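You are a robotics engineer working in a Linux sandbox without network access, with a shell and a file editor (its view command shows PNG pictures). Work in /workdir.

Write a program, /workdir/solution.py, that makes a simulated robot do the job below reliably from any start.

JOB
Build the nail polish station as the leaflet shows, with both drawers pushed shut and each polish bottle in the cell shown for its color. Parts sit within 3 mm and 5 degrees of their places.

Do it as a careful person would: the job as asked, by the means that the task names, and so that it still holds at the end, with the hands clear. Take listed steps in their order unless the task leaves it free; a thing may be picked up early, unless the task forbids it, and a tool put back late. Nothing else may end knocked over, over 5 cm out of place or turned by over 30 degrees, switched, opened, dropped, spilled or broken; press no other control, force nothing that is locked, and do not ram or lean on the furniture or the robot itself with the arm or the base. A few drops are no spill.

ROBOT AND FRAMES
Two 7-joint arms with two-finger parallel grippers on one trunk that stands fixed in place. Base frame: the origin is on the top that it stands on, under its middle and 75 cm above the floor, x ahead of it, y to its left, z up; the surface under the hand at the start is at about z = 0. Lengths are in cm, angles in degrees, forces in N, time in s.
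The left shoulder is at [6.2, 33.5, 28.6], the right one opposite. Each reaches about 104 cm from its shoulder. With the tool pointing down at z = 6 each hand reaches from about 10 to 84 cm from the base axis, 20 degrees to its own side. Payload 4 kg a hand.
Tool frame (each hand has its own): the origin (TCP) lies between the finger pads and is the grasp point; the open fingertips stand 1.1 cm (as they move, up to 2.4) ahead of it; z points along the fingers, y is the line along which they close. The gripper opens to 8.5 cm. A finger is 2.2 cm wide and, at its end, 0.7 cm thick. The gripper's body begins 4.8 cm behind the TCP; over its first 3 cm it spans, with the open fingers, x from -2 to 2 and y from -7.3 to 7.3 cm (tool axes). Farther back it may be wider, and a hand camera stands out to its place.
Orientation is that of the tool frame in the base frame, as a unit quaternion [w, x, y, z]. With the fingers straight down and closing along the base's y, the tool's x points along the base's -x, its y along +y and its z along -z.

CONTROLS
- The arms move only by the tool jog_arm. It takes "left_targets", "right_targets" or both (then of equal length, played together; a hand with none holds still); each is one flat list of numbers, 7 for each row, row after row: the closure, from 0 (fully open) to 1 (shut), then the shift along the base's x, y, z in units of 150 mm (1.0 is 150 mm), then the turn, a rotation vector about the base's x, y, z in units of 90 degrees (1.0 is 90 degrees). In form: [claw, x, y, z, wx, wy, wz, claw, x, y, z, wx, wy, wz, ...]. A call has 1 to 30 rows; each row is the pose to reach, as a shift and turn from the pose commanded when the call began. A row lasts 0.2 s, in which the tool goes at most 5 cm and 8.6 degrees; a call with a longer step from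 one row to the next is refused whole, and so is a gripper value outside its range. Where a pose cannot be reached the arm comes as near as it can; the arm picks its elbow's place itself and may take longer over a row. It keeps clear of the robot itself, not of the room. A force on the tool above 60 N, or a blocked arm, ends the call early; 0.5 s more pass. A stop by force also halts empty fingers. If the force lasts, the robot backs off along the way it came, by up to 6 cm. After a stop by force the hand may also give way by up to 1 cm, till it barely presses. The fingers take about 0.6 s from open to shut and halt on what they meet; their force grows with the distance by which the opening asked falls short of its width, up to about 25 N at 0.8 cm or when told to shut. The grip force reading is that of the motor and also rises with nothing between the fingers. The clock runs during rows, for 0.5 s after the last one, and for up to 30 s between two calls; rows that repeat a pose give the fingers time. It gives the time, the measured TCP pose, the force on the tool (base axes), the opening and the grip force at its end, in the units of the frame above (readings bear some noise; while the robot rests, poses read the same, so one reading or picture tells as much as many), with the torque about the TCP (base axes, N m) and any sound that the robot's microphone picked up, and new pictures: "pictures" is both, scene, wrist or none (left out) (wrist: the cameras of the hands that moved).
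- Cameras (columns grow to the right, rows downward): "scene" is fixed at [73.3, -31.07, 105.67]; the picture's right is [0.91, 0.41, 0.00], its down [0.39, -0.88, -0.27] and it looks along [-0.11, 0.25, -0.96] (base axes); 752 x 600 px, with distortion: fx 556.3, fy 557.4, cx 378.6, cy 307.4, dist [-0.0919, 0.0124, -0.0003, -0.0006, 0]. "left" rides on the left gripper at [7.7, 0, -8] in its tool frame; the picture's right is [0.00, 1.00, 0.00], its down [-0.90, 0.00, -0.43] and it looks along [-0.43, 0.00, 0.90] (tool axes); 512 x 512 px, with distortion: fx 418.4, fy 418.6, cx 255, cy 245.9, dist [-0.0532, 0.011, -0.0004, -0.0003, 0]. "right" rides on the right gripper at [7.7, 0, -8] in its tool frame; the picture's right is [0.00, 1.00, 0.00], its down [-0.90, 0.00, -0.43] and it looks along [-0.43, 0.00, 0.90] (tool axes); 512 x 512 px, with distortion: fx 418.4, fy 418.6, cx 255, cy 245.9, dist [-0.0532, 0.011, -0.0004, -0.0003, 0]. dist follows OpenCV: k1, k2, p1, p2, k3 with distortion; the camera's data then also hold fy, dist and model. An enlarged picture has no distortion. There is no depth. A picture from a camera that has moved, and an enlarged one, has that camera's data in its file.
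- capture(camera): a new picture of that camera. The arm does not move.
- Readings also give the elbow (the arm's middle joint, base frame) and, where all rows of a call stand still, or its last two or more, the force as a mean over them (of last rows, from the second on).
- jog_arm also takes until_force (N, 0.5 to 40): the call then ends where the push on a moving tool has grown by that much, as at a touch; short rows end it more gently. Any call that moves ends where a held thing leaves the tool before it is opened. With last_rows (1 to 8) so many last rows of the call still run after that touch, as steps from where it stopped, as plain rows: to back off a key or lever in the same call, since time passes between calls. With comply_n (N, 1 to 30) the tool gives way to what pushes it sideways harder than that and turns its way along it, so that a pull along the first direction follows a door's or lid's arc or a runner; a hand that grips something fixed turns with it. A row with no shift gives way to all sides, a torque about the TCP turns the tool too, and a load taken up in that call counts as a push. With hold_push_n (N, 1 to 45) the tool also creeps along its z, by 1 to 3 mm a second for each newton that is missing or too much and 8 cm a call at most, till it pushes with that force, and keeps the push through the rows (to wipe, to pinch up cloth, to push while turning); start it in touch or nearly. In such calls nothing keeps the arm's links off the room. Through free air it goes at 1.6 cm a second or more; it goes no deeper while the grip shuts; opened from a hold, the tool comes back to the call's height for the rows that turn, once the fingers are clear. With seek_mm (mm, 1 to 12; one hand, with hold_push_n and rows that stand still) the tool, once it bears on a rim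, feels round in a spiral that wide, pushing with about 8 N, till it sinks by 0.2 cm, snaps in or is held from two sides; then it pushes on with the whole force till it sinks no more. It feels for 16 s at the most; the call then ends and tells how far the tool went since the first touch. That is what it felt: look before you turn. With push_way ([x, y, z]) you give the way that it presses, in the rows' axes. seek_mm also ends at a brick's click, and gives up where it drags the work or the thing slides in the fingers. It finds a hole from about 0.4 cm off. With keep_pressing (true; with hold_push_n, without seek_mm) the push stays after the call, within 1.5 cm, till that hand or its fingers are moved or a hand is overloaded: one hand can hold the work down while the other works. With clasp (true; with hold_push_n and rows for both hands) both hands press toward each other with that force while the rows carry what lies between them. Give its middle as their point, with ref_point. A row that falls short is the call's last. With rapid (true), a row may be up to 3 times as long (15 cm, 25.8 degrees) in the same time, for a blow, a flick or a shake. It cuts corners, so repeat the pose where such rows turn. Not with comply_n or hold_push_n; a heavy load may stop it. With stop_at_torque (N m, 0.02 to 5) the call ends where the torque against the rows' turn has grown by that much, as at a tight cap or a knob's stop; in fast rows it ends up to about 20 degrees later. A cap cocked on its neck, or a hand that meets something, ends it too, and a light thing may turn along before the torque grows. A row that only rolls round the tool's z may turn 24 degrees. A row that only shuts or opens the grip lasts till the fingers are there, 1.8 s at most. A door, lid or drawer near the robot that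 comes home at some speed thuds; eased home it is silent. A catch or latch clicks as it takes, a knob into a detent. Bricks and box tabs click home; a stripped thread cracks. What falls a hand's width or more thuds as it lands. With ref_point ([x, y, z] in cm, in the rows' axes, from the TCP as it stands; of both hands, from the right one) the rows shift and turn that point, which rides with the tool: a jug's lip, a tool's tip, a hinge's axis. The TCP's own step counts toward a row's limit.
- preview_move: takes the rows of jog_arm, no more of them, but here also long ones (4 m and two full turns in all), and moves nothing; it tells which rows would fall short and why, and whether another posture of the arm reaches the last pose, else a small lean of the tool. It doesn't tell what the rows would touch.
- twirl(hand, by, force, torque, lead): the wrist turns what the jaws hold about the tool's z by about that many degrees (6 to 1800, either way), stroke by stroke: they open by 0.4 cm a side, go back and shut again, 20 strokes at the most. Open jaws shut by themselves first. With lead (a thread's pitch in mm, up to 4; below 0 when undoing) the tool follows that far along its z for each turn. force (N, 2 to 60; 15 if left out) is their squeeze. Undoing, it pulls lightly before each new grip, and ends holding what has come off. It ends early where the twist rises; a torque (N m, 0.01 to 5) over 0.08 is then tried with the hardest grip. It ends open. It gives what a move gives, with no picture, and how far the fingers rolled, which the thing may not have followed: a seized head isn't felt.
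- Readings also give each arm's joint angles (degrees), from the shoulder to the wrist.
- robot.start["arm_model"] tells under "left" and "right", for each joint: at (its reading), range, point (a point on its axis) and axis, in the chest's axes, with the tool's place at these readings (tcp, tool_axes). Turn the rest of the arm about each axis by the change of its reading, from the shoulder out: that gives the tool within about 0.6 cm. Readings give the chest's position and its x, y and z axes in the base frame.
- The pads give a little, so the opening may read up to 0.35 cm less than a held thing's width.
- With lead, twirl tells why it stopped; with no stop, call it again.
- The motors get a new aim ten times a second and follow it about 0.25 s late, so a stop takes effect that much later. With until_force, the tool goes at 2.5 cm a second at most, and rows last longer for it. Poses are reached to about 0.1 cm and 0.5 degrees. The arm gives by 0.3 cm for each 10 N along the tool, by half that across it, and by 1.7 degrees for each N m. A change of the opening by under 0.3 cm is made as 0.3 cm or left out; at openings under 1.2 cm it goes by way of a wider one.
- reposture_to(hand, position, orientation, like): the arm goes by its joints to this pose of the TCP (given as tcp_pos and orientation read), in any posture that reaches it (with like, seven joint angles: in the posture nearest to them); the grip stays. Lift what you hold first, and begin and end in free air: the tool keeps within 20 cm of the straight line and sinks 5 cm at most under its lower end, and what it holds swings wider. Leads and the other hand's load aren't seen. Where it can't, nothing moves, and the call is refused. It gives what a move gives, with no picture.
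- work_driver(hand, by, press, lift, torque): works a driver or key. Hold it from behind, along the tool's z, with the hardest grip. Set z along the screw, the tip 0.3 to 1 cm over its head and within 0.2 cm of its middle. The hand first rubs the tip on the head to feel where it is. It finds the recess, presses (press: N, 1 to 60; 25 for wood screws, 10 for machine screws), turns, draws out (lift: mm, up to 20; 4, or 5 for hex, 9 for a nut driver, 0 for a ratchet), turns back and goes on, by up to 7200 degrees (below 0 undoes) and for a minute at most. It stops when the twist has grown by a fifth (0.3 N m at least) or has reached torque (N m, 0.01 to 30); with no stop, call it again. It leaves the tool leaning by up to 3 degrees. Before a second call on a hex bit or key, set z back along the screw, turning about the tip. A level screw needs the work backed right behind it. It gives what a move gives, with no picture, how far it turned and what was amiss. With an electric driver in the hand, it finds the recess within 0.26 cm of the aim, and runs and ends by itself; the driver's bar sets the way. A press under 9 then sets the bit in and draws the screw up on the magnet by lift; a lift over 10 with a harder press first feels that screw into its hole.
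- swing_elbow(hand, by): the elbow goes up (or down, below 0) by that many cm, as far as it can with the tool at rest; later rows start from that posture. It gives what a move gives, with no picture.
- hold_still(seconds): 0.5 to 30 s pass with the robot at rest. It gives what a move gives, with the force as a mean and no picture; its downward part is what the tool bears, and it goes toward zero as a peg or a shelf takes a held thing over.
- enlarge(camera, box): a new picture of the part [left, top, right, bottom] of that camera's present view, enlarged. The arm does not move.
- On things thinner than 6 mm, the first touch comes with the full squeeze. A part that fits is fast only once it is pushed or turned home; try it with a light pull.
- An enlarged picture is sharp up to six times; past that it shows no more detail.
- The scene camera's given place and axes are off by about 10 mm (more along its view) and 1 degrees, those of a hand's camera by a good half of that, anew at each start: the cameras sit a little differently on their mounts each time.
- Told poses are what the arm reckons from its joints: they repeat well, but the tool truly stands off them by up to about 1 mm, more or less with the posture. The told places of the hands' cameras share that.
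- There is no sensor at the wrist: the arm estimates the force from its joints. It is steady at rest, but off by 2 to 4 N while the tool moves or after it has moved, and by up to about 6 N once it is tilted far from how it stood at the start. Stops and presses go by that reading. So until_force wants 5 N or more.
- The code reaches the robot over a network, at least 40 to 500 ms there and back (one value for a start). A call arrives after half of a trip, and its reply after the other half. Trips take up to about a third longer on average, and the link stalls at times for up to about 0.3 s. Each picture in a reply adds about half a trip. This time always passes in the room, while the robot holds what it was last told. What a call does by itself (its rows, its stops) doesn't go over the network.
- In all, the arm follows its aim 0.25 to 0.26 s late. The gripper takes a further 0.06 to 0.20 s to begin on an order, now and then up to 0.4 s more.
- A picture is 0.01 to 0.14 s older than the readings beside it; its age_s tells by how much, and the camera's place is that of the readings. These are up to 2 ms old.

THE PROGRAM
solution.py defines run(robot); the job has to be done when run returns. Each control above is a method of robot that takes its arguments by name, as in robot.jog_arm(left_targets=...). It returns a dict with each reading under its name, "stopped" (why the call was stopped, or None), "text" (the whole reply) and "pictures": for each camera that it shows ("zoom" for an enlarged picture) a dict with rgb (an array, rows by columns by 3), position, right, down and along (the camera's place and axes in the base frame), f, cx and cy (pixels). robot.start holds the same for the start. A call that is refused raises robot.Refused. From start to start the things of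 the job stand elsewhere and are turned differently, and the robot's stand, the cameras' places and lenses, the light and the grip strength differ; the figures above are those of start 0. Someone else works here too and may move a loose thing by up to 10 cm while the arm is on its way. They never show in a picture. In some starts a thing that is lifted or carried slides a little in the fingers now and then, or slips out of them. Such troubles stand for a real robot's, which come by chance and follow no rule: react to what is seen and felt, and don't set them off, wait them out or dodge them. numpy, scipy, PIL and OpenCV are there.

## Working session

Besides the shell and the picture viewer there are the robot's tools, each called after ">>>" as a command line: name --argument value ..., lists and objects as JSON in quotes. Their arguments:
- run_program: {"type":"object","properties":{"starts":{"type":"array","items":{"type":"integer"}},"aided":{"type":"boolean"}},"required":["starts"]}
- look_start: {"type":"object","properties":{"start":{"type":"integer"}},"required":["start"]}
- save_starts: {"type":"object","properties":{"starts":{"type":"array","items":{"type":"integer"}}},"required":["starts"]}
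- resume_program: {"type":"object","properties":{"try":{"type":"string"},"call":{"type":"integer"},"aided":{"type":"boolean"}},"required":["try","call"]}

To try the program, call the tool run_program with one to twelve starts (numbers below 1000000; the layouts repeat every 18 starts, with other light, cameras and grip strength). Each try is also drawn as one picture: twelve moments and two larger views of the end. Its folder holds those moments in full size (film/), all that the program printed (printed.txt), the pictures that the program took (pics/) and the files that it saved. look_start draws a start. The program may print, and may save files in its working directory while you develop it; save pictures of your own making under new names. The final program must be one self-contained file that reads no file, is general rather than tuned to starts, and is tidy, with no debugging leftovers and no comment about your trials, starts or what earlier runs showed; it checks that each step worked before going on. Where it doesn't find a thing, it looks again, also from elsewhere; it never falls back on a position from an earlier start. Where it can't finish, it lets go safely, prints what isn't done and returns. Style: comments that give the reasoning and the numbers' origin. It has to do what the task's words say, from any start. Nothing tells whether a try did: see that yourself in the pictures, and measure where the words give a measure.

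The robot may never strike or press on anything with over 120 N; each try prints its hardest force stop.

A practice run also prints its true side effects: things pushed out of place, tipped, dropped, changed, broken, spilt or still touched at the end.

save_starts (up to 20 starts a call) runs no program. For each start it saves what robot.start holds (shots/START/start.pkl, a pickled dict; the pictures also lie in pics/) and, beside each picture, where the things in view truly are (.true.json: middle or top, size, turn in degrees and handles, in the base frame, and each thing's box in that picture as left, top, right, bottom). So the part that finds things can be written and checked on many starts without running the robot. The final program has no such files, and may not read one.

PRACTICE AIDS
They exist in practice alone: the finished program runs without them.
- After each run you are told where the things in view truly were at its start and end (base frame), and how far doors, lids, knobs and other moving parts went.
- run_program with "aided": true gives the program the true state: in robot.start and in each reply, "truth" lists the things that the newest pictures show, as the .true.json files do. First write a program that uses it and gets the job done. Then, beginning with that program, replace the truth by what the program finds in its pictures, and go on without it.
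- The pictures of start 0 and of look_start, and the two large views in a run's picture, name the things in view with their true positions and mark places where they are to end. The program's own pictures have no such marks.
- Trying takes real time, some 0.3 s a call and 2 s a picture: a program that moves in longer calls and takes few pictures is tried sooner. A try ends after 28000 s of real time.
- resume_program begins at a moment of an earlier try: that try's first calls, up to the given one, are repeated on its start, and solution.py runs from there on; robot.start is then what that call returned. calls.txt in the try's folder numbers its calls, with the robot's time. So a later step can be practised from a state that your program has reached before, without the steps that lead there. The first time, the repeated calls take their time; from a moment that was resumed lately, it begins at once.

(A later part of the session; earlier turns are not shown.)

View /workdir/runs/051_start3067/tr/012_rack.jpg

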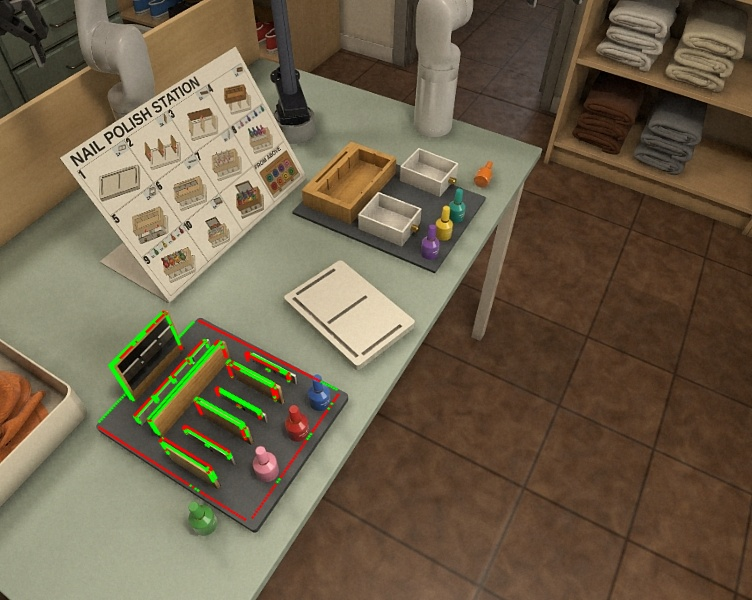

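```bash
cd /workdir; cat src/h_survey.py
```

```text
# --------------------------------------------------------------------------
# What is where on the table.
# --------------------------------------------------------------------------

FLAT = (1, 1, 0.1, 0.3, 0.3, 3)     # spreads of a pose that is roughly known and lies flat
LOOSE = (1, 1, 0.6, 4, 4, 4)        # of one that may also lean on the edge of the mat
FALLEN = (0.3, 0.3, 0.3, 0.7, 0.7, 0.7)     # of a loose plate, whose lean a single view can't tell
STANDING, LYING = (0.5, 0.5, 0.1, 1, 1, 0.1), (0.15, 0.5, 0.5, 10, 2, 0.1)      # of a bottle


class Missing(Trouble):
    """A thing has been looked for all over the table, in vain."""


class Surveyor(Looker):
    """Finds the things, and finds them again when they have moved."""

    surveyed = False

    def survey(self):
        """Find everything, and how each camera really sits."""
        self.things = list(self.trunk)
        for hand in self.hands:     # nothing on the table is known yet: go over all of it
            hand.line(raised(hand.tool, max(40 - hand.tool[2, 3], 0)))
        self.clear_view()
        self.find_leaflet(self.picture())
        self.base = self.add('base', BASE)
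        self.locate(self.base)
        for hand in self.hands:
            self.calibrate(hand)
            self.park(hand)

        # The base, now well known, places the scene camera; rack and mat give its tilt and scale.
        view = self.picture()
        seen = Thing('base', BASE, self.base.pose)
        search([view], seen, moves(x=(4, 0.25), y=(4, 0.25), rz=(3, 1.5)), 0.25)
        self.scene_cast = view.cast = colour_cast(view, seen.pose)
        self.find_rack(view)
        self.find_mat(view)
        correction = self.base.pose @ inverse(seen.pose)
        self.scene_mount.pose = inverse(view.told) @ correction @ view.pose
        views = [view] + [self.close_up(None, thing.corners) for thing in (self.base, self.rack)]
        for each in views:
            each.mount = self.scene_mount
        for thing in (self.rack, self.mat, self.leaflet):
            thing.believe(correction @ thing.pose, (2, 2, 0.05, 0.1, 0.1, 3))
        fit([(each, thing) for each in views for thing in (self.base, self.rack, self.mat)],
            [self.scene_mount, self.rack, self.mat], self.things, (1, 0.6, 0.4, 0.25, 0.15, 0.1))
        self.fit_leaflet(view)
        self.find_basket(view)
        self.tray = self.add('tray', TRAY)
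        self.drawers = [self.add('drawer', DRAWER) for _ in range(2)]
        self.bottles = {colour: self.add(f'{colour} bottle', BOTTLE) for colour in COLOURS}
        for thing in self.loose():
            self.find_in(view, None, thing) or self.locate(thing)
        self.surveyed = True

    def add(self, name, shape, pose=NOWHERE):
        self.things.append(Thing(name, shape, pose))
        return self.things[-1]

    def loose(self):
        return [thing for thing in self.standing() if thing.shape in (TRAY, DRAWER, BOTTLE) and not thing.holder]

    def floor_at(self, x, y, margin=0.0):
        """The height of what a thing at that place stands on."""
        heights = [thing.shape.size[2] for thing in self.things if thing.shape in (RACK, MAT, BASE)
                   and box_distance((x, y, 0.5), thing.pose, thing.shape.boxes) < margin]
        return max(heights, default=0.0)

    def lies_open(self, thing):
        """Whether a thing is a plate that has fallen over, and not so that its foot is caught in a slot of the rack."""
        x, y, _ = min(thing.corners, key=lambda corner: corner[2])
        return thing.shape in PLATES and lean_of(thing.pose) > (70 if self.floor_at(x, y) == RACK.size[2] else 30)

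    def clear_view(self):
        for hand in self.hands:
            self.park(hand)

    def calibrate(self, hand):
        """Find how the camera sits on its mount, from its own fingers and from the base seen from four sides."""
        hand.set_gap(FULL_GAP)
        for _ in range(3):
            centre, views = apply(self.base.pose, (0, 0, BASE_TOP)), []
            heading = np.degrees(np.arctan2(*(centre - hand.chain.shoulder)[1::-1]))
            # From one elevation alone, a twist of the camera would look like a turn of the base.
            for side, elevation in ((50, 45), (130, 90), (230, 90), (310, 45)):
                poses = (camera_on(centre, heading + side + aside, elevation + steeper, 30)
                         for steeper in (0, 15) for aside in (0, 25, -25))
                if self.go_and_see(hand, poses):
                    views.append(hand.picture())
            if self.fit_mount(hand, views):
                hand.cast = np.median([colour_cast(view, self.base.pose) for view in views], axis=0)
                return
            self.locate(self.base)
        raise Trouble(f'the {hand.name} camera gets no clear view of the base')

    def fit_mount(self, hand, views):
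        """Fit the base in each view alone, then find the one mount and base that explain them all."""
        base, start, shown = self.base, levelled(self.base.pose, 0), {}
        for view in views:
            view.mount = hand.mount
            seen = Thing('base', BASE, start, (2, 2, 2, 2, 2, 3))
            search([view], seen, moves(x=(4.5, 0.3), y=(4.5, 0.3), z=(2, 0.5), rz=(4, 2)), 0.4)
            fit([(view, seen)], [seen], reaches=(0.4, 0.4, 0.25, 0.15, 0.08))
            TRACE('seen', seen, [], support(view, seen)[0])  # DEV
            if support(view, seen)[0] > 0.75:
                shown[view] = view.project(seen.corners)
        if len(shown) < 3:
            return False

        def misses(change):
            base.pose, hand.mount.pose = start @ from_vector(change[:6]), from_vector(change[6:])
            pixels = [view.project(base.corners) - corners for view, corners in shown.items()]
            return np.r_[np.ravel(pixels) / 3, change / np.r_[FLAT, hand.mount.spread]]

        misses(least_squares(misses, np.zeros(12)).x)
        base.believe(levelled(base.pose, 0), FLAT)
        # The base alone leaves the fingers up to 4 mm off, enough to strain a part in its slot.
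        pairs, offsets = [], []
        for view in shown:
            pads = Thing('pads', OPEN_PADS, view.told @ inverse(CAMERA))
            seen = Thing('pads', OPEN_PADS, pads.pose)
            search([view], seen, moves(x=(0.6, 0.06), y=(0.6, 0.06), z=(0.6, 0.1)), 0.06)
            pairs += [(view, base), (view, pads)]
            offsets.append((inverse(seen.pose) @ pads.pose)[:3, 3])
        hand.mount.pose = inverse(CAMERA) @ shift(*np.median(offsets, axis=0)) @ CAMERA @ hand.mount.pose
        fit(pairs, [base, hand.mount], reaches=(0.4, 0.3, 0.25, 0.15, 0.08, 0.06))
        TRACE('calibrate', base, views, to_vector(hand.mount.pose), to_vector(base.pose), [support(*pair)[0] for pair in pairs])  # DEV
        return np.mean([support(view, thing, within=0.2)[0] for view, thing in pairs]) > 0.8

    def find_leaflet(self, view):
        """The leaflet is the largest patch of print. Its edges are too faint to find it by, but tell its turn."""
        grey = view.smooth.mean(axis=2)
        paper = cv2.morphologyEx(grey, cv2.MORPH_CLOSE, np.ones((7, 7)))
        ink = np.float32((grey < 0.85 * paper) & (paper > np.percentile(grey, 70)))
        per_cm = view.focal[0] / np.linalg.norm(view.pose[:3, 3] - (40, 0, 12))
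        dense = np.minimum(cv2.GaussianBlur(ink, (0, 0), 2 * per_cm), 0.05)     # the bold title is to count no more
        dense = cv2.GaussianBlur(dense, (0, 0), 9 * per_cm, borderType=cv2.BORDER_CONSTANT)
        centre, tried = view.on_plane(np.array(cv2.minMaxLoc(dense)[3]), 14.0), []
        self.leaflet = self.add('leaflet', LEAFLET)
        for yaw in range(0, 360, 12):
            self.leaflet.pose = shift(*centre[:2]) @ turn('z', yaw) @ shift(0, -9, 0)
            search([view], self.leaflet, moves(x=(12, 0.8), y=(9, 0.6), rz=(6, 3)), 0.8)
            share = self.fit_leaflet(view)
            outline = cv2.convexHull(view.project(apply(self.leaflet.pose, LEAFLET.points)).astype(np.int32))
            printed = np.sum(ink * cv2.fillConvexPoly(np.zeros_like(ink), outline, 1))
            tried.append((printed * share, self.leaflet.pose))
        self.leaflet.pose = max(tried, key=lambda entry: entry[0])[1]

    def fit_leaflet(self, view):
        """Fit the leaflet, and return the share of its edges that show. Its free height takes up the camera's error."""
        self.leaflet.believe(levelled(self.leaflet.pose, 0), (2, 2, 1.5, 0.3, 0.3, 3))
        fit([(view, self.leaflet)], [self.leaflet], reaches=(1.5, 1, 0.6, 0.4))
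        share, _ = support(view, self.leaflet, within=0.3)
        self.leaflet.pose = levelled(self.leaflet.pose, 0)
        return share

    def find_rack(self, view):
        """Rack and mat are dark slabs of about one size. The rack is the one with the flat parts."""
        self.rack, tried = self.add('rack', RACK), []
        self.plates = [self.add(name, shape) for name, shape, _ in RACKED]
        for plate, (_, _, seat) in zip(self.plates, RACKED):
            plate.sit_in(self.rack, seat)
        for pose in sweep(view, MAT, [0.8], 0.7, 0.2, count=8):     # each slab is listed in up to four turns
            self.rack.believe(levelled(pose, 0), FLAT)
            search([view], self.rack, moves(x=(1.5, 0.25), y=(2, 0.25), rz=(3, 1)), 0.25, self.things)
            fit([(view, self.rack)], [self.rack], self.things)
            tried.append((support(view, self.rack, self.things)[0], self.rack.pose))
        share, self.rack.pose = max(tried, key=lambda entry: entry[0])
        TRACE('rack', self.rack, [view], [entry[0] for entry in tried])  # DEV
        if share < 0.55:
            raise Trouble('the rack with the flat parts is not to be seen')

    def find_mat(self, view):
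        """Things hide much of the mat's edges. But it has the rack's colour, and bare table all round it."""
        logs, rack, table = np.log(view.smooth + 4), cover(view, [self.rack]), bare_table(view)
        logs -= np.median(logs[rack & ~cover(view, self.plates)], axis=0)
        slate = (np.abs(logs.mean(axis=2)) < 0.4) & (np.ptp(logs, axis=2) < 0.15) & ~table
        # What each pixel counts inside the mat, and in a border round it. Any other colour may stand on either.
        marks = np.float32(np.dstack([slate - 3.0 * (table | rack), table - 3.0 * (slate & ~rack)]))
        grid, tried = np.stack(np.meshgrid(*[np.arange(-65, 66)] * 2, [0]), axis=-1)[:, :, 0], []
        for yaw in range(0, 180, 3):
            frame = shift(47, 0, MAT.size[2]) @ turn('z', yaw)
            flat = cv2.remap(marks, np.float32(view.project(apply(frame, grid))), None, cv2.INTER_LINEAR)
            inner, outer = (cv2.boxFilter(flat, -1, np.int32(MAT.size[:2] + more).tolist(), normalize=False,
                                          borderType=cv2.BORDER_CONSTANT) for more in (0, 6))
            _, peak, _, (column, row) = cv2.minMaxLoc(np.maximum(inner[..., 0], 0) * (outer - inner)[..., 1])
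            tried.append((peak, levelled(frame @ shift(*grid[row, column]), 0)))
        peak, pose = max(tried, key=lambda entry: entry[0])
        if peak < 70 * 70:      # square cm of each; even a crowded mat shows twice as many
            raise Trouble('the mat is not to be seen')
        self.mat = self.add('mat', MAT, pose)
        search([view], self.mat, moves(x=(1.5, 0.3), y=(1.5, 0.3), rz=(4, 1)), 0.4)
        self.mat.believe(self.mat.pose, FLAT)
        fit([(view, self.mat)], [self.mat], reaches=(0.8, 0.6, 0.4))

    def find_basket(self, view):
        """The basket is white like much else, but the towel in it is the one large orange patch."""
        _, _, sizes, centres = cv2.connectedComponentsWithStats(np.uint8(coloured(view, 'orange')))
        if len(sizes) > 1 and sizes[1:, cv2.CC_STAT_AREA].max() > 1200:     # about 40 square cm
            x, y, _ = view.on_plane(centres[1 + sizes[1:, cv2.CC_STAT_AREA].argmax()], 5.0)
            self.add('basket', BASKET, shift(x, y) @ turn('z', yaw_of(self.rack.pose)))

    def locate(self, thing):
        """Find a thing wherever it is: by the scene camera, else by the hands' from all over the table."""
        if thing.holder:
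            return self.locate(thing.holder)
        self.clear_view()
        if not thing.lost:
            if thing.shape in (BASE, RACK, TRAY, DRAWER) and self.settle(
                    [self.close_up(None, box_about(thing.middle, thing.radius + 2))], thing, 1.5):
                return
            thing.lose()
        if self.find_in(self.picture(), None, thing):
            return
        spots = [np.array((x, y, 0.0)) for x in (25, 50, 75) for y in (-45, -15, 15, 45)]
        for spot in sorted(spots, key=lambda spot: np.linalg.norm(spot - thing.last[:3, 3])):
            hand = self.hands[int(spot[1] < 0)]
            if self.go_and_see(hand, self.viewpoints(hand, spot[None], (60, 80), (45,))):
                if self.find_in(self.picture(hand), hand, thing):
                    return
            self.park(hand)
        raise Missing(f'the {thing.name} is nowhere to be seen')

    def find_in(self, view, hand, thing):
        """Look for the thing all over a view that the camera still has. Returns whether it is there."""
        if thing.shape is BOTTLE:
            found = (self.find_bottle(view, thing)
                     and self.find_bottle(self.close_up(hand, box_about(thing.middle, 6)), thing))
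        elif thing.shape in PLATES:
            found = any(self.find_plate(spot, thing) for spot in self.strange_spots(view, hand, thing))
        else:
            found = self.find_upright(view, hand, thing)
        if not found:
            thing.pose = NOWHERE
        return found

    def find_upright(self, view, hand, thing):
        # Once the tray is on the base, it is the tray that shows from above.
        roof = next((rider for rider in thing.riders if rider.shape is TRAY), thing)
        lift = roof.seat[2, 3] if roof.holder else 0.0 if thing.shape in (BASE, RACK) else 0.5
        top = roof.shape.size[2]
        for pose in sweep(view, roof.shape, [top], 0.3, lift):
            roof.pose = pose
            if thing.riders and apart(thing.pose, thing.last)[1] > 90:      # nudged, perhaps, but not turned round
                roof.pose = pose @ turn('z', 180)
            # One like it, or anything else that is known to be there, rules the place out.
            if all(box_distance(apply(pose, (0, 0, top / 2)), other.pose, other.shape.boxes) > 0
                   and apart(pose, other.pose)[0] > 5 for other in self.standing(thing)
                   if other.shape not in (MAT, RACK, BOTTLE, *PLATES) and not other.holder):
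                if self.settle([self.close_up(hand, box_about(thing.middle, thing.radius))], thing, 1.0):
                    return True
        return False

    def find_front(self, view, drawer):
        """A drawer's rim is the same both ways round. Its knob tells the front, and so does an end that shows none."""
        def evidence(pose):
            knob = apply(pose, KNOB)
            behind = hidden(knob, view.pose[:3, 3], pose, DRAWER.screens)
            return np.mean((in_sight(view, knob, self.standing(drawer), 0.2) & ~behind) * (brass(view, pose) - 0.35))

        turned = drawer.pose @ turn('z', 180)
        TRACE('front', drawer, [], evidence(drawer.pose), evidence(turned))  # DEV
        if evidence(turned) > evidence(drawer.pose) + 0.15:
            drawer.believe(turned, drawer.spread)

    def strange_spots(self, view, hand, plate):
        """Where a view shows something that may be the lost plate, the nearest to its last place first."""
        per_cm = view.focal[0] / view.pose[2, 3]
        patches = cv2.blur(np.maximum(strange(view, self.standing(plate)), 0), (int(3 * per_cm),) * 2)
        # On edge it hardly shows from above. But it stays on edge only if it fell no way at all.
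        last = np.r_[plate.last[:2, 3], 2.0]
        spots = [] if hand else [(10.0, last)]
        for _ in range(3):
            _, peak, _, pixel = cv2.minMaxLoc(patches)
            cv2.circle(patches, pixel, int(plate.radius * per_cm), 0, -1)
            spot = view.on_plane(np.array(pixel), 2.0)
            if peak > 0.3 and self.within_table(spot) > -15:
                spots.append((np.linalg.norm(spot - last), spot))
        return [spot for _, spot in sorted(spots, key=lambda entry: entry[0])]

    def find_plate(self, spot, plate):
        """Look at a spot from three sides for a plate that lies, leans or stands there."""
        plate.pose, views, room = NOWHERE, [], box_about(spot + UP, plate.radius)
        hand = self.hands[int(spot[1] < 0)]
        self.clear_view()
        scene = self.close_up(None, box_about(spot, plate.radius + 3))
        for _ in range(2):
            def merit(eye):
                return min(np.linalg.norm(unit(eye - spot) - unit(view.pose[:3, 3] - spot)) for view in [scene] + views)
            if self.go_and_see(hand, self.viewpoints(hand, room * (1, 1, 0) + 2 * UP, (55, 70), (22 + plate.radius,),
                                                     [self.body(self.other(hand))], merit)):
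                views.append(self.picture(hand))
        return self.fit_plate(views + [scene], spot, plate)

    def fit_plate(self, views, spot, plate):
        others, mounts = self.standing(plate), [view.mount.pose for view in views]
        plate.pose = levelled(plate.last, self.floor_at(*plate.last[:2, 3]))
        search(views, plate, moves(x=(2, 0.25), y=(2, 0.125), z=(0.8, 0.8), rz=(20, 2)), 0.2, others)
        fallen = match_patches(views, [strange(view, others) for view in views], plate.shape, spot)
        best = (0.0, NOWHERE)
        for guess in (plate.pose, fallen, fallen @ upturned(plate.shape)):
            for view, mount in zip(views, mounts):
                view.mount.pose = mount
            plate.believe(guess, (1, 1, 1, 8, 5, 5))
            track(views, plate, [(moves(x=(0.6, 0.15), y=(0.6, 0.15), z=(0.6, 0.15), rx=(8, 4)), 0.15)], others)
            shares = [share for share, count in (support(view, plate, others, 0.08) for view in views) if count > 30]
            TRACE('plate', plate, views, to_vector(plate.pose), shares)  # DEV
            # It mustn't be one of its kind that is known already.
            if len(shares) > 1 and min(shares) > 0.55 and all(
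                    box_distance(plate.middle, other.pose, other.shape.boxes) > 0.1 for other in others
                    if other.shape in PLATES):
                # Only the notches tell top from bottom. Without any, the upper edge is the top.
                best = max(best, (np.mean(shares) + 0.02 * plate.pose[2, 2], plate.pose), key=lambda entry: entry[0])
        plate.pose = best[1]
        if self.lies_open(plate):       # from so far off, it may seem to lie up to 4 mm inside the ground
            plate.pose = raised(plate.pose, np.clip(max(self.floor_at(x, y) - z for x, y, z in plate.corners), 0, 0.4))
        return best[0] > 0.7

    def find_bottle(self, view, bottle, within=None):
        """Find a bottle by its colour, if asked only near where it was. Returns whether it is there."""
        allowed = ~cover(view, [thing for thing in self.things if thing.shape in (LEAFLET, BASKET)])
        if within:
            allowed &= cover(view, [Thing('', Shape([[around(0, 2 * within)] * 3]), shift(*bottle.middle))])
        # Seen from aside, a standing bottle covers much the same patch as a lying one: the edges decide.
        best, others = (0.0, bottle.pose), self.standing(bottle)
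        guesses = [(overlap, self.grounded(view, pose)) for overlap, pose
                   in spot_bottle(view, bottle.name.split()[0], self.floor_at, allowed) if overlap > 0.35]
        if within and guesses:
            guesses.append((max(overlap for overlap, _ in guesses), bottle.pose))
        for overlap, pose in guesses:
            if np.linalg.norm(pose[:2, 3] - (40, 0)) < 75:      # things beyond the table have colours too
                bottle.believe(pose, STANDING if lean_of(pose) < 45 else LYING)
                fit([(view, bottle)], [bottle], others, (0.5, 0.3, 0.2, 0.12, 0.08))
                score = overlap + support(view, bottle, others)[0]
                TRACE('bottle', bottle, [], lean_of(pose), overlap, score - overlap)  # DEV
                best = max(best, (score, bottle.pose), key=lambda entry: entry[0])
        bottle.pose = best[1]
        return best[0] > 0

    def grounded(self, view, pose):
        """A bottle's pose, slid along the line of sight till it rests on what is there."""
        flask, height = apply(pose, (0, 0, 2)), 2.0 if lean_of(pose) < 45 else BOTTLE_RADIUS
        x, y, _ = view.on_plane(view.project(flask), height + 1)
        # One that stands beside a slab keeps its radius away from it: the line is drawn half way.
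        floor = self.floor_at(x, y, BOTTLE_RADIUS / 2)
        return shift(*view.on_plane(view.project(flask), height + floor) - flask) @ pose

    def settle(self, views, thing, within):
        """Fit a thing that rests within some cm of where it is thought. Returns whether it does."""
        others, before = self.standing(), thing.pose
        level = inverse(thing.pose) @ levelled(thing.pose, thing.pose[2, 3])
        search(views, thing, level @ moves(x=(within, 0.15), y=(within, 0.15), rz=(4, 2)) @ inverse(level), 0.2, others)
        if thing.shape in (BASE, RACK):     # their free height takes up the error in the camera's own
            thing.believe(levelled(thing.pose, 0), (1, 1, 3, 0.3, 0.3, 3))
        else:
            thing.believe(thing.pose, FALLEN if thing.shape in PLATES else LOOSE)
        fit([(view, thing) for view in views], [thing], others, (0.4, 0.4, 0.25, 0.15, 0.08, 0.06))
        share, count = support(views[-1], thing, others, 0.1)
        TRACE('settle', thing, views, share, count)  # DEV
        if thing.shape in (BASE, RACK):
            thing.pose = levelled(thing.pose, 0)
        if share > 0.6 and count > 30:
            if thing.shape is DRAWER:
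                self.find_front(views[-1], thing)
            return True
        thing.pose = before
        return False
```

```bash
cd /workdir; cat t38.py; cat t57.py; cat mk.sh final.sh; wc -l src/*
```

```text
exec(open('t29.py').read().split("if __name__=='__main__':\n  for run")[0])
import pickle
L=pickle.load(open('leaflets.pkl','rb'))
def shot(s):
    d=json.load(open(f'shots/{s}/pics/000_scene.json')); d['rgb']=np.array(Image.open(f'shots/{s}/pics/000_scene.png'))[...,:3]
    return View(d,Estimate(np.eye(4),(1,1,2,1,1,1)),1.0)
def scenes(shots=True):
    seen=set()
    for run in sorted(os.listdir('runs')):
        if run[:3] not in ('032','034','035','036','039','046'): continue
        s=int(run.split('start')[1])
        if s in seen: continue
        seen.add(s); P=picno(run); yield s,pic(run,P[min(P)])
    if shots:
        for s in sorted(map(int,os.listdir('shots'))): yield s,shot(s)
class J(Surveyor):
    def __init__(s): s.things=[]
if __name__=='__main__':
    bad=[];t0=time.time();n=0;errs=[]
    for s,v in scenes():
        if len(sys.argv)>2 and (s%2!=int(sys.argv[2])): continue
        j=J(); j.find_leaflet(v); ref=L[s%18][1 if s%18==5 else 0][1]; d,a=apart(levelled(j.leaflet.pose,0),levelled(ref,0)); n+=1; errs.append((d,a))
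        if d>6 or a>8: print(s,round(d),round(a),flush=True); bad.append(overlay(v,[j.leaflet]))
    print(n,time.time()-t0,np.percentile(errs,[50,90,100],axis=0))
    if bad: strip(bad[:6],sys.argv[1],3)
exec(open('t38.py').read().split("if __name__=='__main__':\n    bad")[0])
bad=[]; pk=[]
for s in sorted(map(int,os.listdir('shots'))):
    if s%2!=int(sys.argv[2]): continue
    v=shot(s); T=json.load(open(f'shots/{s}/pics/000_scene.true.json')); T=T if isinstance(T,list) else T['things']
    b=[t for t in T if 'base' in t['name']]
    if not b: continue
    j=J(); v.cast=colour_cast(v,true_pose(b[0])); el=np.degrees(np.arcsin(-v.told[2,2]))
    try: j.find_rack(v)
    except Trouble: print(s,'norack',end=' | '); continue
    j.find_mat(v); r=to_vector(inverse(j.rack.pose)@j.mat.pose); a=(r[5]+90)%180-90
    ok=abs(r[0]-56)<2.5 and abs(r[1]-1)<2.5 and abs(a)<6.5; pk.append(j.peak)
    if not ok or j.peak<400: print(s,'OK' if ok else 'BAD %.0f %.0f %.0f'%(r[0],r[1],a),'el%.0f p%.0f s%.2f'%(el,j.peak,support(v,j.mat,within=.3)[0]),end=' | ',flush=True)
    if not ok: bad.append(cv2.resize(overlay(v,[j.mat,j.rack]),None,fx=.66,fy=.66))
print(len(pk),np.percentile(pk,[0,50,100]))
if bad: strip(bad[:6],sys.argv[1],3)
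#!/bin/sh
# mk.sh [extra files]: development build
cd /workdir; cat src/[a-z]_*.py devtail.py "$@" > solution.py
#!/bin/sh
# final.sh: the tidy build, without development lines
cd /workdir; cat src/[a-z]_*.py | grep -v '# DEV$' > solution.py
python3 -c "import ast;ast.parse(open('solution.py').read())"
   137 src/a_geom.py
   225 src/b_shapes.py
   323 src/c_vision.py
   266 src/d_arm.py
   168 src/e_room.py
    99 src/f_look.py
   199 src/g_find.py
   371 src/h_survey.py
   285 src/i_plan.py
   415 src/j_handle.py
   151 src/k_mend.py
   299 src/l_build.py
  2938 total
```

```bash
cd /workdir; cat src/c_vision.py; cat runs/051_start3067/trace.txt | tail -30
```

```text
# --------------------------------------------------------------------------
# Pictures, and fitting the shapes' edges to them.
# --------------------------------------------------------------------------

class Estimate:
    """A pose that a fit may change: its value, and the belief (mean, spread) it starts from."""

    def __init__(self, pose, spread):
        self.believe(pose, spread)

    def believe(self, pose, spread):
        """spread: standard deviations along and about the pose's own axes."""
        self.pose = pose.copy()
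        self.prior = pose.copy()
        self.spread = np.array(spread, float)


class Thing(Estimate):
    """Something on the table. Once it sits in a holder, the two move as one."""

    def __init__(self, name, shape, pose, spread=(1, 1, 0.1, 0.3, 0.3, 3)):
        self.name, self.shape = name, shape
        self.holder, self.riders = None, []
        self.last = pose        # where it was when it got lost
        super().__init__(pose, spread)

    @property
    def pose(self):
        return self.holder.pose @ self.seat if self.holder else self.seat

    @pose.setter
    def pose(self, pose):
        if self.holder:
            self.holder.pose = pose @ inverse(self.seat)
        else:
            self.seat = pose

    def sit_in(self, holder, seat=None):
        """Join a holder, or with None leave it; at the seat given, else without moving."""
        if seat is None:
            seat = inverse(holder.pose) @ self.pose if holder else self.pose
        if self.holder:
            self.holder.riders.remove(self)
        if holder:
            holder.riders.append(self)
        self.holder, self.seat = holder, seat

    def lose(self):
        self.sit_in(None)
        self.last, self.pose = self.pose, NOWHERE

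    @property
    def lost(self):
        return np.array_equal(self.pose, NOWHERE)

    @property
    def middle(self):
        return apply(self.pose, self.shape.middle)

    @property
    def radius(self):
        return np.linalg.norm(self.shape.size) / 2

    @property
    def corners(self):
        return apply(self.pose, list(itertools.product(*zip(self.shape.boxes[:, 0].min(axis=0),
                                                            self.shape.boxes[:, 1].max(axis=0)))))


class View:
    """One picture with its camera. The true camera is the told one times its mount error."""

    def __init__(self, picture, mount, cast=1.0):
        self.rgb = picture['rgb']
        self.smooth = cv2.GaussianBlur(self.rgb.astype(np.float32), (0, 0), 0.7)
        axes = np.stack([picture['right'], picture['down'], picture['along']], axis=1)
        self.told = make_pose(picture['position'], axes)
        self.mount, self.cast = mount, cast
        self.focal = np.array([picture['f'], picture.get('fy', picture['f'])])
        self.centre = np.array([picture['cx'], picture['cy']])
        self.dist = picture.get('dist', np.zeros(5))
        self.size = np.array(self.rgb.shape[1::-1])
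        self.blockers = []      # (pose, boxes) of what may stand in the way, such as fingers

    @property
    def pose(self):
        return self.told @ self.mount.pose

    def pixels(self, local):
        """Pixels of points given in the camera's frame (OpenCV's lens model)."""
        flat = local[..., :2] / np.maximum(local[..., 2:], 1e-3)
        flat = np.clip(flat, -1.5, 1.5)     # far outside the picture the model folds back
        x, y = flat[..., 0], flat[..., 1]
        k1, k2, p1, p2, _ = self.dist
        r2 = x * x + y * y
        radial = 1 + k1 * r2 + k2 * r2 * r2
        bent = np.stack([x * radial + 2 * p1 * x * y + p2 * (r2 + 2 * x * x),
                         y * radial + p1 * (r2 + 2 * y * y) + 2 * p2 * x * y], axis=-1)
        return bent * self.focal + self.centre

    def project(self, points):
        return self.pixels(apply(inverse(self.pose), points))

    def on_plane(self, pixel, height):
        """The point at that height which shows at the pixel."""
        ray = np.r_[(pixel - self.centre) / self.focal, 1.0]
        for _ in range(5):      # undoes the lens's distortion
            ray[:2] += (pixel - self.pixels(ray)) / self.focal
        ray = self.pose[:3, :3] @ ray
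        return self.pose[:3, 3] + ray * (height - self.pose[2, 3]) / min(ray[2], -0.05)

    def inside(self, pixels, margin=0.0):
        return np.all((pixels >= margin) & (pixels <= self.size - 1 - margin), axis=-1)

    def colours(self, pixels):
        """The picture's colours at an array of pixels, interpolated."""
        flat = pixels.reshape(-1, 2).astype(np.float32)
        if not len(flat):
            return np.zeros(pixels.shape[:-1] + (3,), np.float32)
        rows = np.resize(flat, (len(flat) // 1024 + 1, 1024, 2))    # remap limits a map's sides
        found = cv2.remap(self.smooth, rows, None, cv2.INTER_LINEAR, borderMode=cv2.BORDER_REPLICATE)
        return found.reshape(-1, 3)[:len(flat)].reshape(pixels.shape[:-1] + (3,))


def hidden(points, eye, pose, boxes, grow=0.0):
    """Which points have one of the boxes, placed by pose, between them and the eye."""
    if not len(boxes) or not len(points):
        return np.zeros(len(points), bool)
    back = inverse(pose)
    start = apply(back, points)[:, None]
    end = apply(back, eye)
    if (np.any(np.maximum(start.max(axis=(0, 1)), end) < boxes[:, 0].min(axis=0) - grow)
            or np.any(np.minimum(start.min(axis=(0, 1)), end) > boxes[:, 1].max(axis=0) + grow)):
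        return np.zeros(len(points), bool)      # all lines of sight pass on one side
    way = end - start
    way[np.abs(way) < 1e-9] = 1e-9
    a, b = (boxes[:, 0] - grow - start) / way, (boxes[:, 1] + grow - start) / way
    enter, leave = np.minimum(a, b).max(axis=2), np.maximum(a, b).min(axis=2)
    return np.any((leave > np.maximum(enter, 0)) & (enter < 1), axis=1)


def seen_edges(view, thing, others):
    """The visible edge points of the thing and its riders: own frame, pixels, normals there, polarity."""
    to_camera = inverse(view.pose) @ thing.pose
    own, normals, polarity = thing.shape.outline(view, to_camera)
    pixels = view.pixels(apply(to_camera, own))
    keep = view.inside(pixels, 4)
    points, eye = apply(thing.pose, own), view.pose[:3, 3]
    screens = [(other.pose, other.shape.boxes) for other in others if other is not thing] + view.blockers
    for pose, boxes in screens:
        # Grown by 1 mm: an edge right beside something else's is easily confused with it.
        keep[keep] = ~hidden(points[keep], eye, pose, boxes, 0.1)
    found = [(own[keep], pixels[keep], normals[keep], polarity[keep])]
    for rider in thing.riders:
        own, *rest = seen_edges(view, rider, others)
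        found.append((apply(rider.seat, own), *rest))
    return [np.concatenate(column) for column in zip(*found)]


def find_edges(view, pixels, normals, polarity, reach):
    """Offset along each normal to the best edge within reach pixels, and that edge's contrast."""
    steps = np.arange(-np.ceil(reach) - 2, np.ceil(reach) + 2.1, 0.5)
    across = np.stack([-normals[:, 1], normals[:, 0]], axis=1)
    line = pixels[:, None] + normals[:, None] * steps[:, None]
    profile = sum(view.colours(line + k * across[:, None]) for k in (-1.5, 0, 1.5)) / 3
    slope = profile[:, 2:] - profile[:, :-2]
    contrast = np.linalg.norm(slope, axis=2) / np.sqrt(3)
    # Where the model knows which side is darker, edges of the other sense are all but ruled out.
    contrast *= 1 - 0.85 * np.maximum(np.sign(slope.mean(axis=2)) * polarity[:, None], 0)
    left, mid, right = contrast[:, :-2], contrast[:, 1:-1], contrast[:, 2:]
    steps = steps[2:-2]
    # The root keeps a strong edge farther off from outbidding a clear one nearby.
    merit = np.sqrt(mid) * np.exp(-0.5 * (steps / (0.6 * reach)) ** 2) * ((mid >= left) & (mid > right))
    best = merit.argmax(axis=1)
    rows = np.arange(len(best))
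    a, b, c = left[rows, best], mid[rows, best], right[rows, best]
    fine = np.clip(0.5 * (a - c) / np.minimum(a - 2 * b + c, -1e-6), -1, 1)
    return steps[best] + 0.5 * fine, np.where(merit[rows, best] > 0, b, 0.0)


MIN_CONTRAST = 2.5      # grey levels per pixel; the cameras' grain stays under it once smoothed


def fit(pairs, free, others=(), reaches=(0.4, 0.25, 0.15, 0.08, 0.06)):
    """Move the free estimates (things, mounts) till the edges of the (view, thing) pairs match.

    Each round looks for edges within the next of the reaches (cm at the thing), then solves a
    robust least-squares problem that includes the estimates' priors.
    """
    column = {id(item): 6 * i for i, item in enumerate(free)}
    per_degree = np.r_[np.ones(3), np.full(3, np.pi / 180)]
    for reach in reaches:
        matches = []
        for view, thing in pairs:
            own, pixels, normals, polarity = seen_edges(view, thing, others)
            if len(own) < 3:
                continue
            depth = np.median(apply(inverse(view.pose) @ thing.pose, own)[:, 2])
            span = np.clip(reach * view.focal[0] / depth, 2.0, 40.0)
            offsets, contrast = find_edges(view, pixels, normals, polarity, span)
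            trust = np.clip((contrast - MIN_CONTRAST) / (2 * MIN_CONTRAST), 0, 1)
            # Errors along one edge are alike, so points count for less than their number.
            noise = np.hypot(1.0, 0.04 * view.focal[0] / depth)
            matches.append((view, thing, own, normals, pixels + normals * offsets[:, None],
                            trust / noise ** 2, max(0.3 * span, 0.6)))
        for _ in range(4):
            hessian, gradient = np.zeros((6 * len(free),) * 2), np.zeros(6 * len(free))
            for item in free:
                i = column[id(item)]
                hessian[i:i + 6, i:i + 6] = np.diag(item.spread ** -2)
                gradient[i:i + 6] = to_vector(inverse(item.pose) @ item.prior) / item.spread ** 2
            for view, thing, own, normals, targets, weight, scale in matches:
                to_camera = inverse(view.pose) @ thing.pose
                local = apply(to_camera, own)
                miss = np.sum((targets - view.pixels(local)) * normals, axis=1)
                # How the miss changes as a point moves in the camera's frame.
                pull = normals * view.focal / local[:, 2:]
                pull = np.c_[pull, -np.sum(pull * local[:, :2], axis=1) / local[:, 2]]
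                jacobian = np.zeros((len(own), 6 * len(free)))
                if id(thing) in column:
                    turned = pull @ to_camera[:3, :3]
                    i = column[id(thing)]
                    jacobian[:, i:i + 6] = np.c_[turned, np.cross(own, turned)] * per_degree
                if id(view.mount) in column:
                    i = column[id(view.mount)]
                    jacobian[:, i:i + 6] = -np.c_[pull, np.cross(local, pull)] * per_degree
                weighted = jacobian.T * (weight / (1 + (miss / scale) ** 2) ** 2)
                hessian += weighted @ jacobian
                gradient += weighted @ miss
            change = np.linalg.solve(hessian, gradient)
            for item in free:
                i = column[id(item)]
                item.pose = item.pose @ from_vector(change[i:i + 6])


def moves(**ranges):
    """All combinations of small moves, given as x=(limit, step) and so on; rx, ry, rz are turns."""
    lines = [np.arange(-round(ranges[key][0] / ranges[key][1]), round(ranges[key][0] / ranges[key][1]) + 1)
             * ranges[key][1] if key in ranges else [0.0] for key in ('x', 'y', 'z', 'rx', 'ry', 'rz')]
    grid = np.array(list(itertools.product(*lines)))
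    poses = np.tile(np.eye(4), (len(grid), 1, 1))
    poses[:, :3, 3] = grid[:, :3]
    poses[:, :3, :3] = Rotation.from_rotvec(grid[:, 3:], degrees=True).as_matrix()
    return poses


def search(views, thing, tries, blur, others=()):
    """Put the thing at the best of its pose times each of the tries; blur is their spacing in cm.

    A fit only finds edges near where it starts, and thin parts have a wrong edge close by.
    """
    total = np.zeros(len(tries))
    for view in views:
        own, _, normals, polarity = seen_edges(view, thing, others)
        if len(own) < 3:
            continue
        some = slice(None, None, len(own) // 120 + 1)
        to_camera = inverse(view.pose) @ thing.pose
        span = normals[some] * max(1.0, 0.7 * blur * view.focal[0] / np.median(apply(to_camera, own)[:, 2]))
        for first in range(0, len(tries), 1000):    # in batches, to spare memory
            batch = to_camera @ tries[first:first + 1000]
            pixels = view.pixels(own[some] @ batch[:, :3, :3].transpose(0, 2, 1) + batch[:, None, :3, 3])
            step = view.colours(pixels + span) - view.colours(pixels - span)
            contrast = np.linalg.norm(step, axis=2) / np.sqrt(3)
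            wrong_way = np.maximum(np.sign(step.mean(axis=2)) * polarity[some], 0)
            merit = contrast / (contrast + 12) * (1 - 1.3 * wrong_way) * view.inside(pixels)
            total[first:first + 1000] += merit.sum(axis=1)
    # Of tries that do equally well, the smallest wins.
    size = np.linalg.norm(tries[:, :3, 3], axis=1) + 5 * np.linalg.norm(tries[:, :3, :3] - np.eye(3), axis=(1, 2))
    thing.pose = thing.pose @ tries[np.argmax(total - 0.03 * np.abs(total).max() * size / (size.max() + 1e-9))]


def support(view, thing, others=(), within=0.06):
    """The share of the thing's visible edge points that lie on an edge, and their number."""
    own, pixels, normals, polarity = seen_edges(view, thing, others)
    if len(own) < 3:
        return 0.0, 0
    depth = np.median(apply(inverse(view.pose) @ thing.pose, own)[:, 2])
    span = max(within * view.focal[0] / depth, 1.0)
    offsets, contrast = find_edges(view, pixels, normals, polarity, 2 * span)
    return float(np.mean((np.abs(offsets) < span) & (contrast > MIN_CONTRAST))), len(own)


def track(views, thing, searches, others, beside=()):
    """Fit a thing that may have moved: from where it was, then from the best of each (tries, blur).

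    The first view is the measure of the others, whose cameras may shift a little to agree with it.
    The things beside it have been fitted already, and are kept in step with those cameras.
    """
    pairs = list(itertools.product(views, (thing, *beside)))
    free = [thing, *beside] + [view.mount for view in views[1:]]
    starts, best = [item.pose for item in free], (-np.inf, 0.0, None)
    for rank, wider in enumerate([None, *searches]):
        if rank > 1 and best[1] > 0.8:      # a right fit has 85 % or more, a wrong one under 70
            break
        for item, pose in zip(free, starts):
            item.pose = pose
        if wider:
            search(views, thing, *wider, others)
        thing.believe(thing.pose, thing.spread)
        fit(pairs, free, others, (0.3, 0.2, 0.12, 0.08, 0.06))
        shares, counts = np.array([support(view, thing, others, 0.08) for view in views]).T
        score = counts @ (shares - 0.4 - 0.02 * rank)
        if score > best[0]:
            best = score, shares @ counts / max(counts.sum(), 1), [item.pose for item in free]
    for item, pose in zip(free, best[2]):
        item.pose = pose
    thing.believe(thing.pose, thing.spread)
    return best[1]


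def reconcile(views, thing, searches, others):
    """Fit a thing in each view by itself, and move the other views' cameras to agree with the first."""
    start, found = thing.pose, []
    for view in views:
        thing.pose = start
        track([view], thing, searches, others)
        found.append(thing.pose)
    thing.pose = found[0]
    for view, pose in zip(views[1:], found[1:]):
        view.mount.believe(inverse(view.told) @ found[0] @ inverse(pose) @ view.pose, view.mount.spread)


13 c31 t88 trouble  the rack with the flat parts is not to be seen
14 c31 t88 CK  trouble
15 c36 t91 settle base 0.83 778
16 c46 t120 seen base 1.0
17 c46 t120 seen base 0.98
18 c46 t120 seen base 1.0
19 c46 t120 seen base 0.99
20 c46 t120 calibrate base [0.18 0.04 -1.5 0.27 -0.29 -0.11] [57.72 -0.66 -0.05 -0.71 0.48 -152.55] [0.99 0.86 0.92 0.79 0.81 0.94 0.73 0.87]
21 c56 t156 seen base 0.88
22 c56 t156 seen base 1.0
23 c56 t156 seen base 1.0
24 c56 t156 seen base 0.99
25 c56 t156 calibrate base [0.33 -0.07 -0.08 -0.12 0.34 0.56] [57.73 -0.48 -0.06 -0.07 0.06 -152.35] [0.84 0.94 1 0.97 1 0.96 0.99 0.96]
26 c59 t165 rack rack [0.37 0.39 0.5 0.28 0.28 0.3 0.13 0.11]
27 c60 t165 trouble  the rack with the flat parts is not to be seen
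28 c60 t165 CK  trouble
29 c65 t169 settle base 0.9 778
30 c75 t197 seen base 1.0
31 c75 t197 seen base 0.97
32 c75 t197 seen base 1.0
33 c75 t197 seen base 0.99
34 c75 t197 calibrate base [0.15 0.07 -1.55 0.3 -0.22 -0.25] [57.71 -0.67 -0.03 -0.63 0.27 -152.32] [1 0.85 0.97 0.7 0.98 0.67 0.8 0.68]
35 c85 t232 seen base 0.87
36 c85 t232 seen base 1.0
37 c85 t232 seen base 1.0
38 c85 t232 seen base 0.99
39 c85 t232 calibrate base [0.34 -0.07 -0.08 -0.14 0.31 0.58] [57.72 -0.48 -0.06 -0.11 0.15 -152.37] [0.87 0.93 1 0.97 0.99 0.96 0.99 0.97]
40 c88 t241 rack rack [0.38 0.39 0.52 0.3 0.11 0.1 0.29 0.31]
41 c89 t241 trouble  the rack with the flat parts is not to be seen
42 c89 t241 CK  trouble
```

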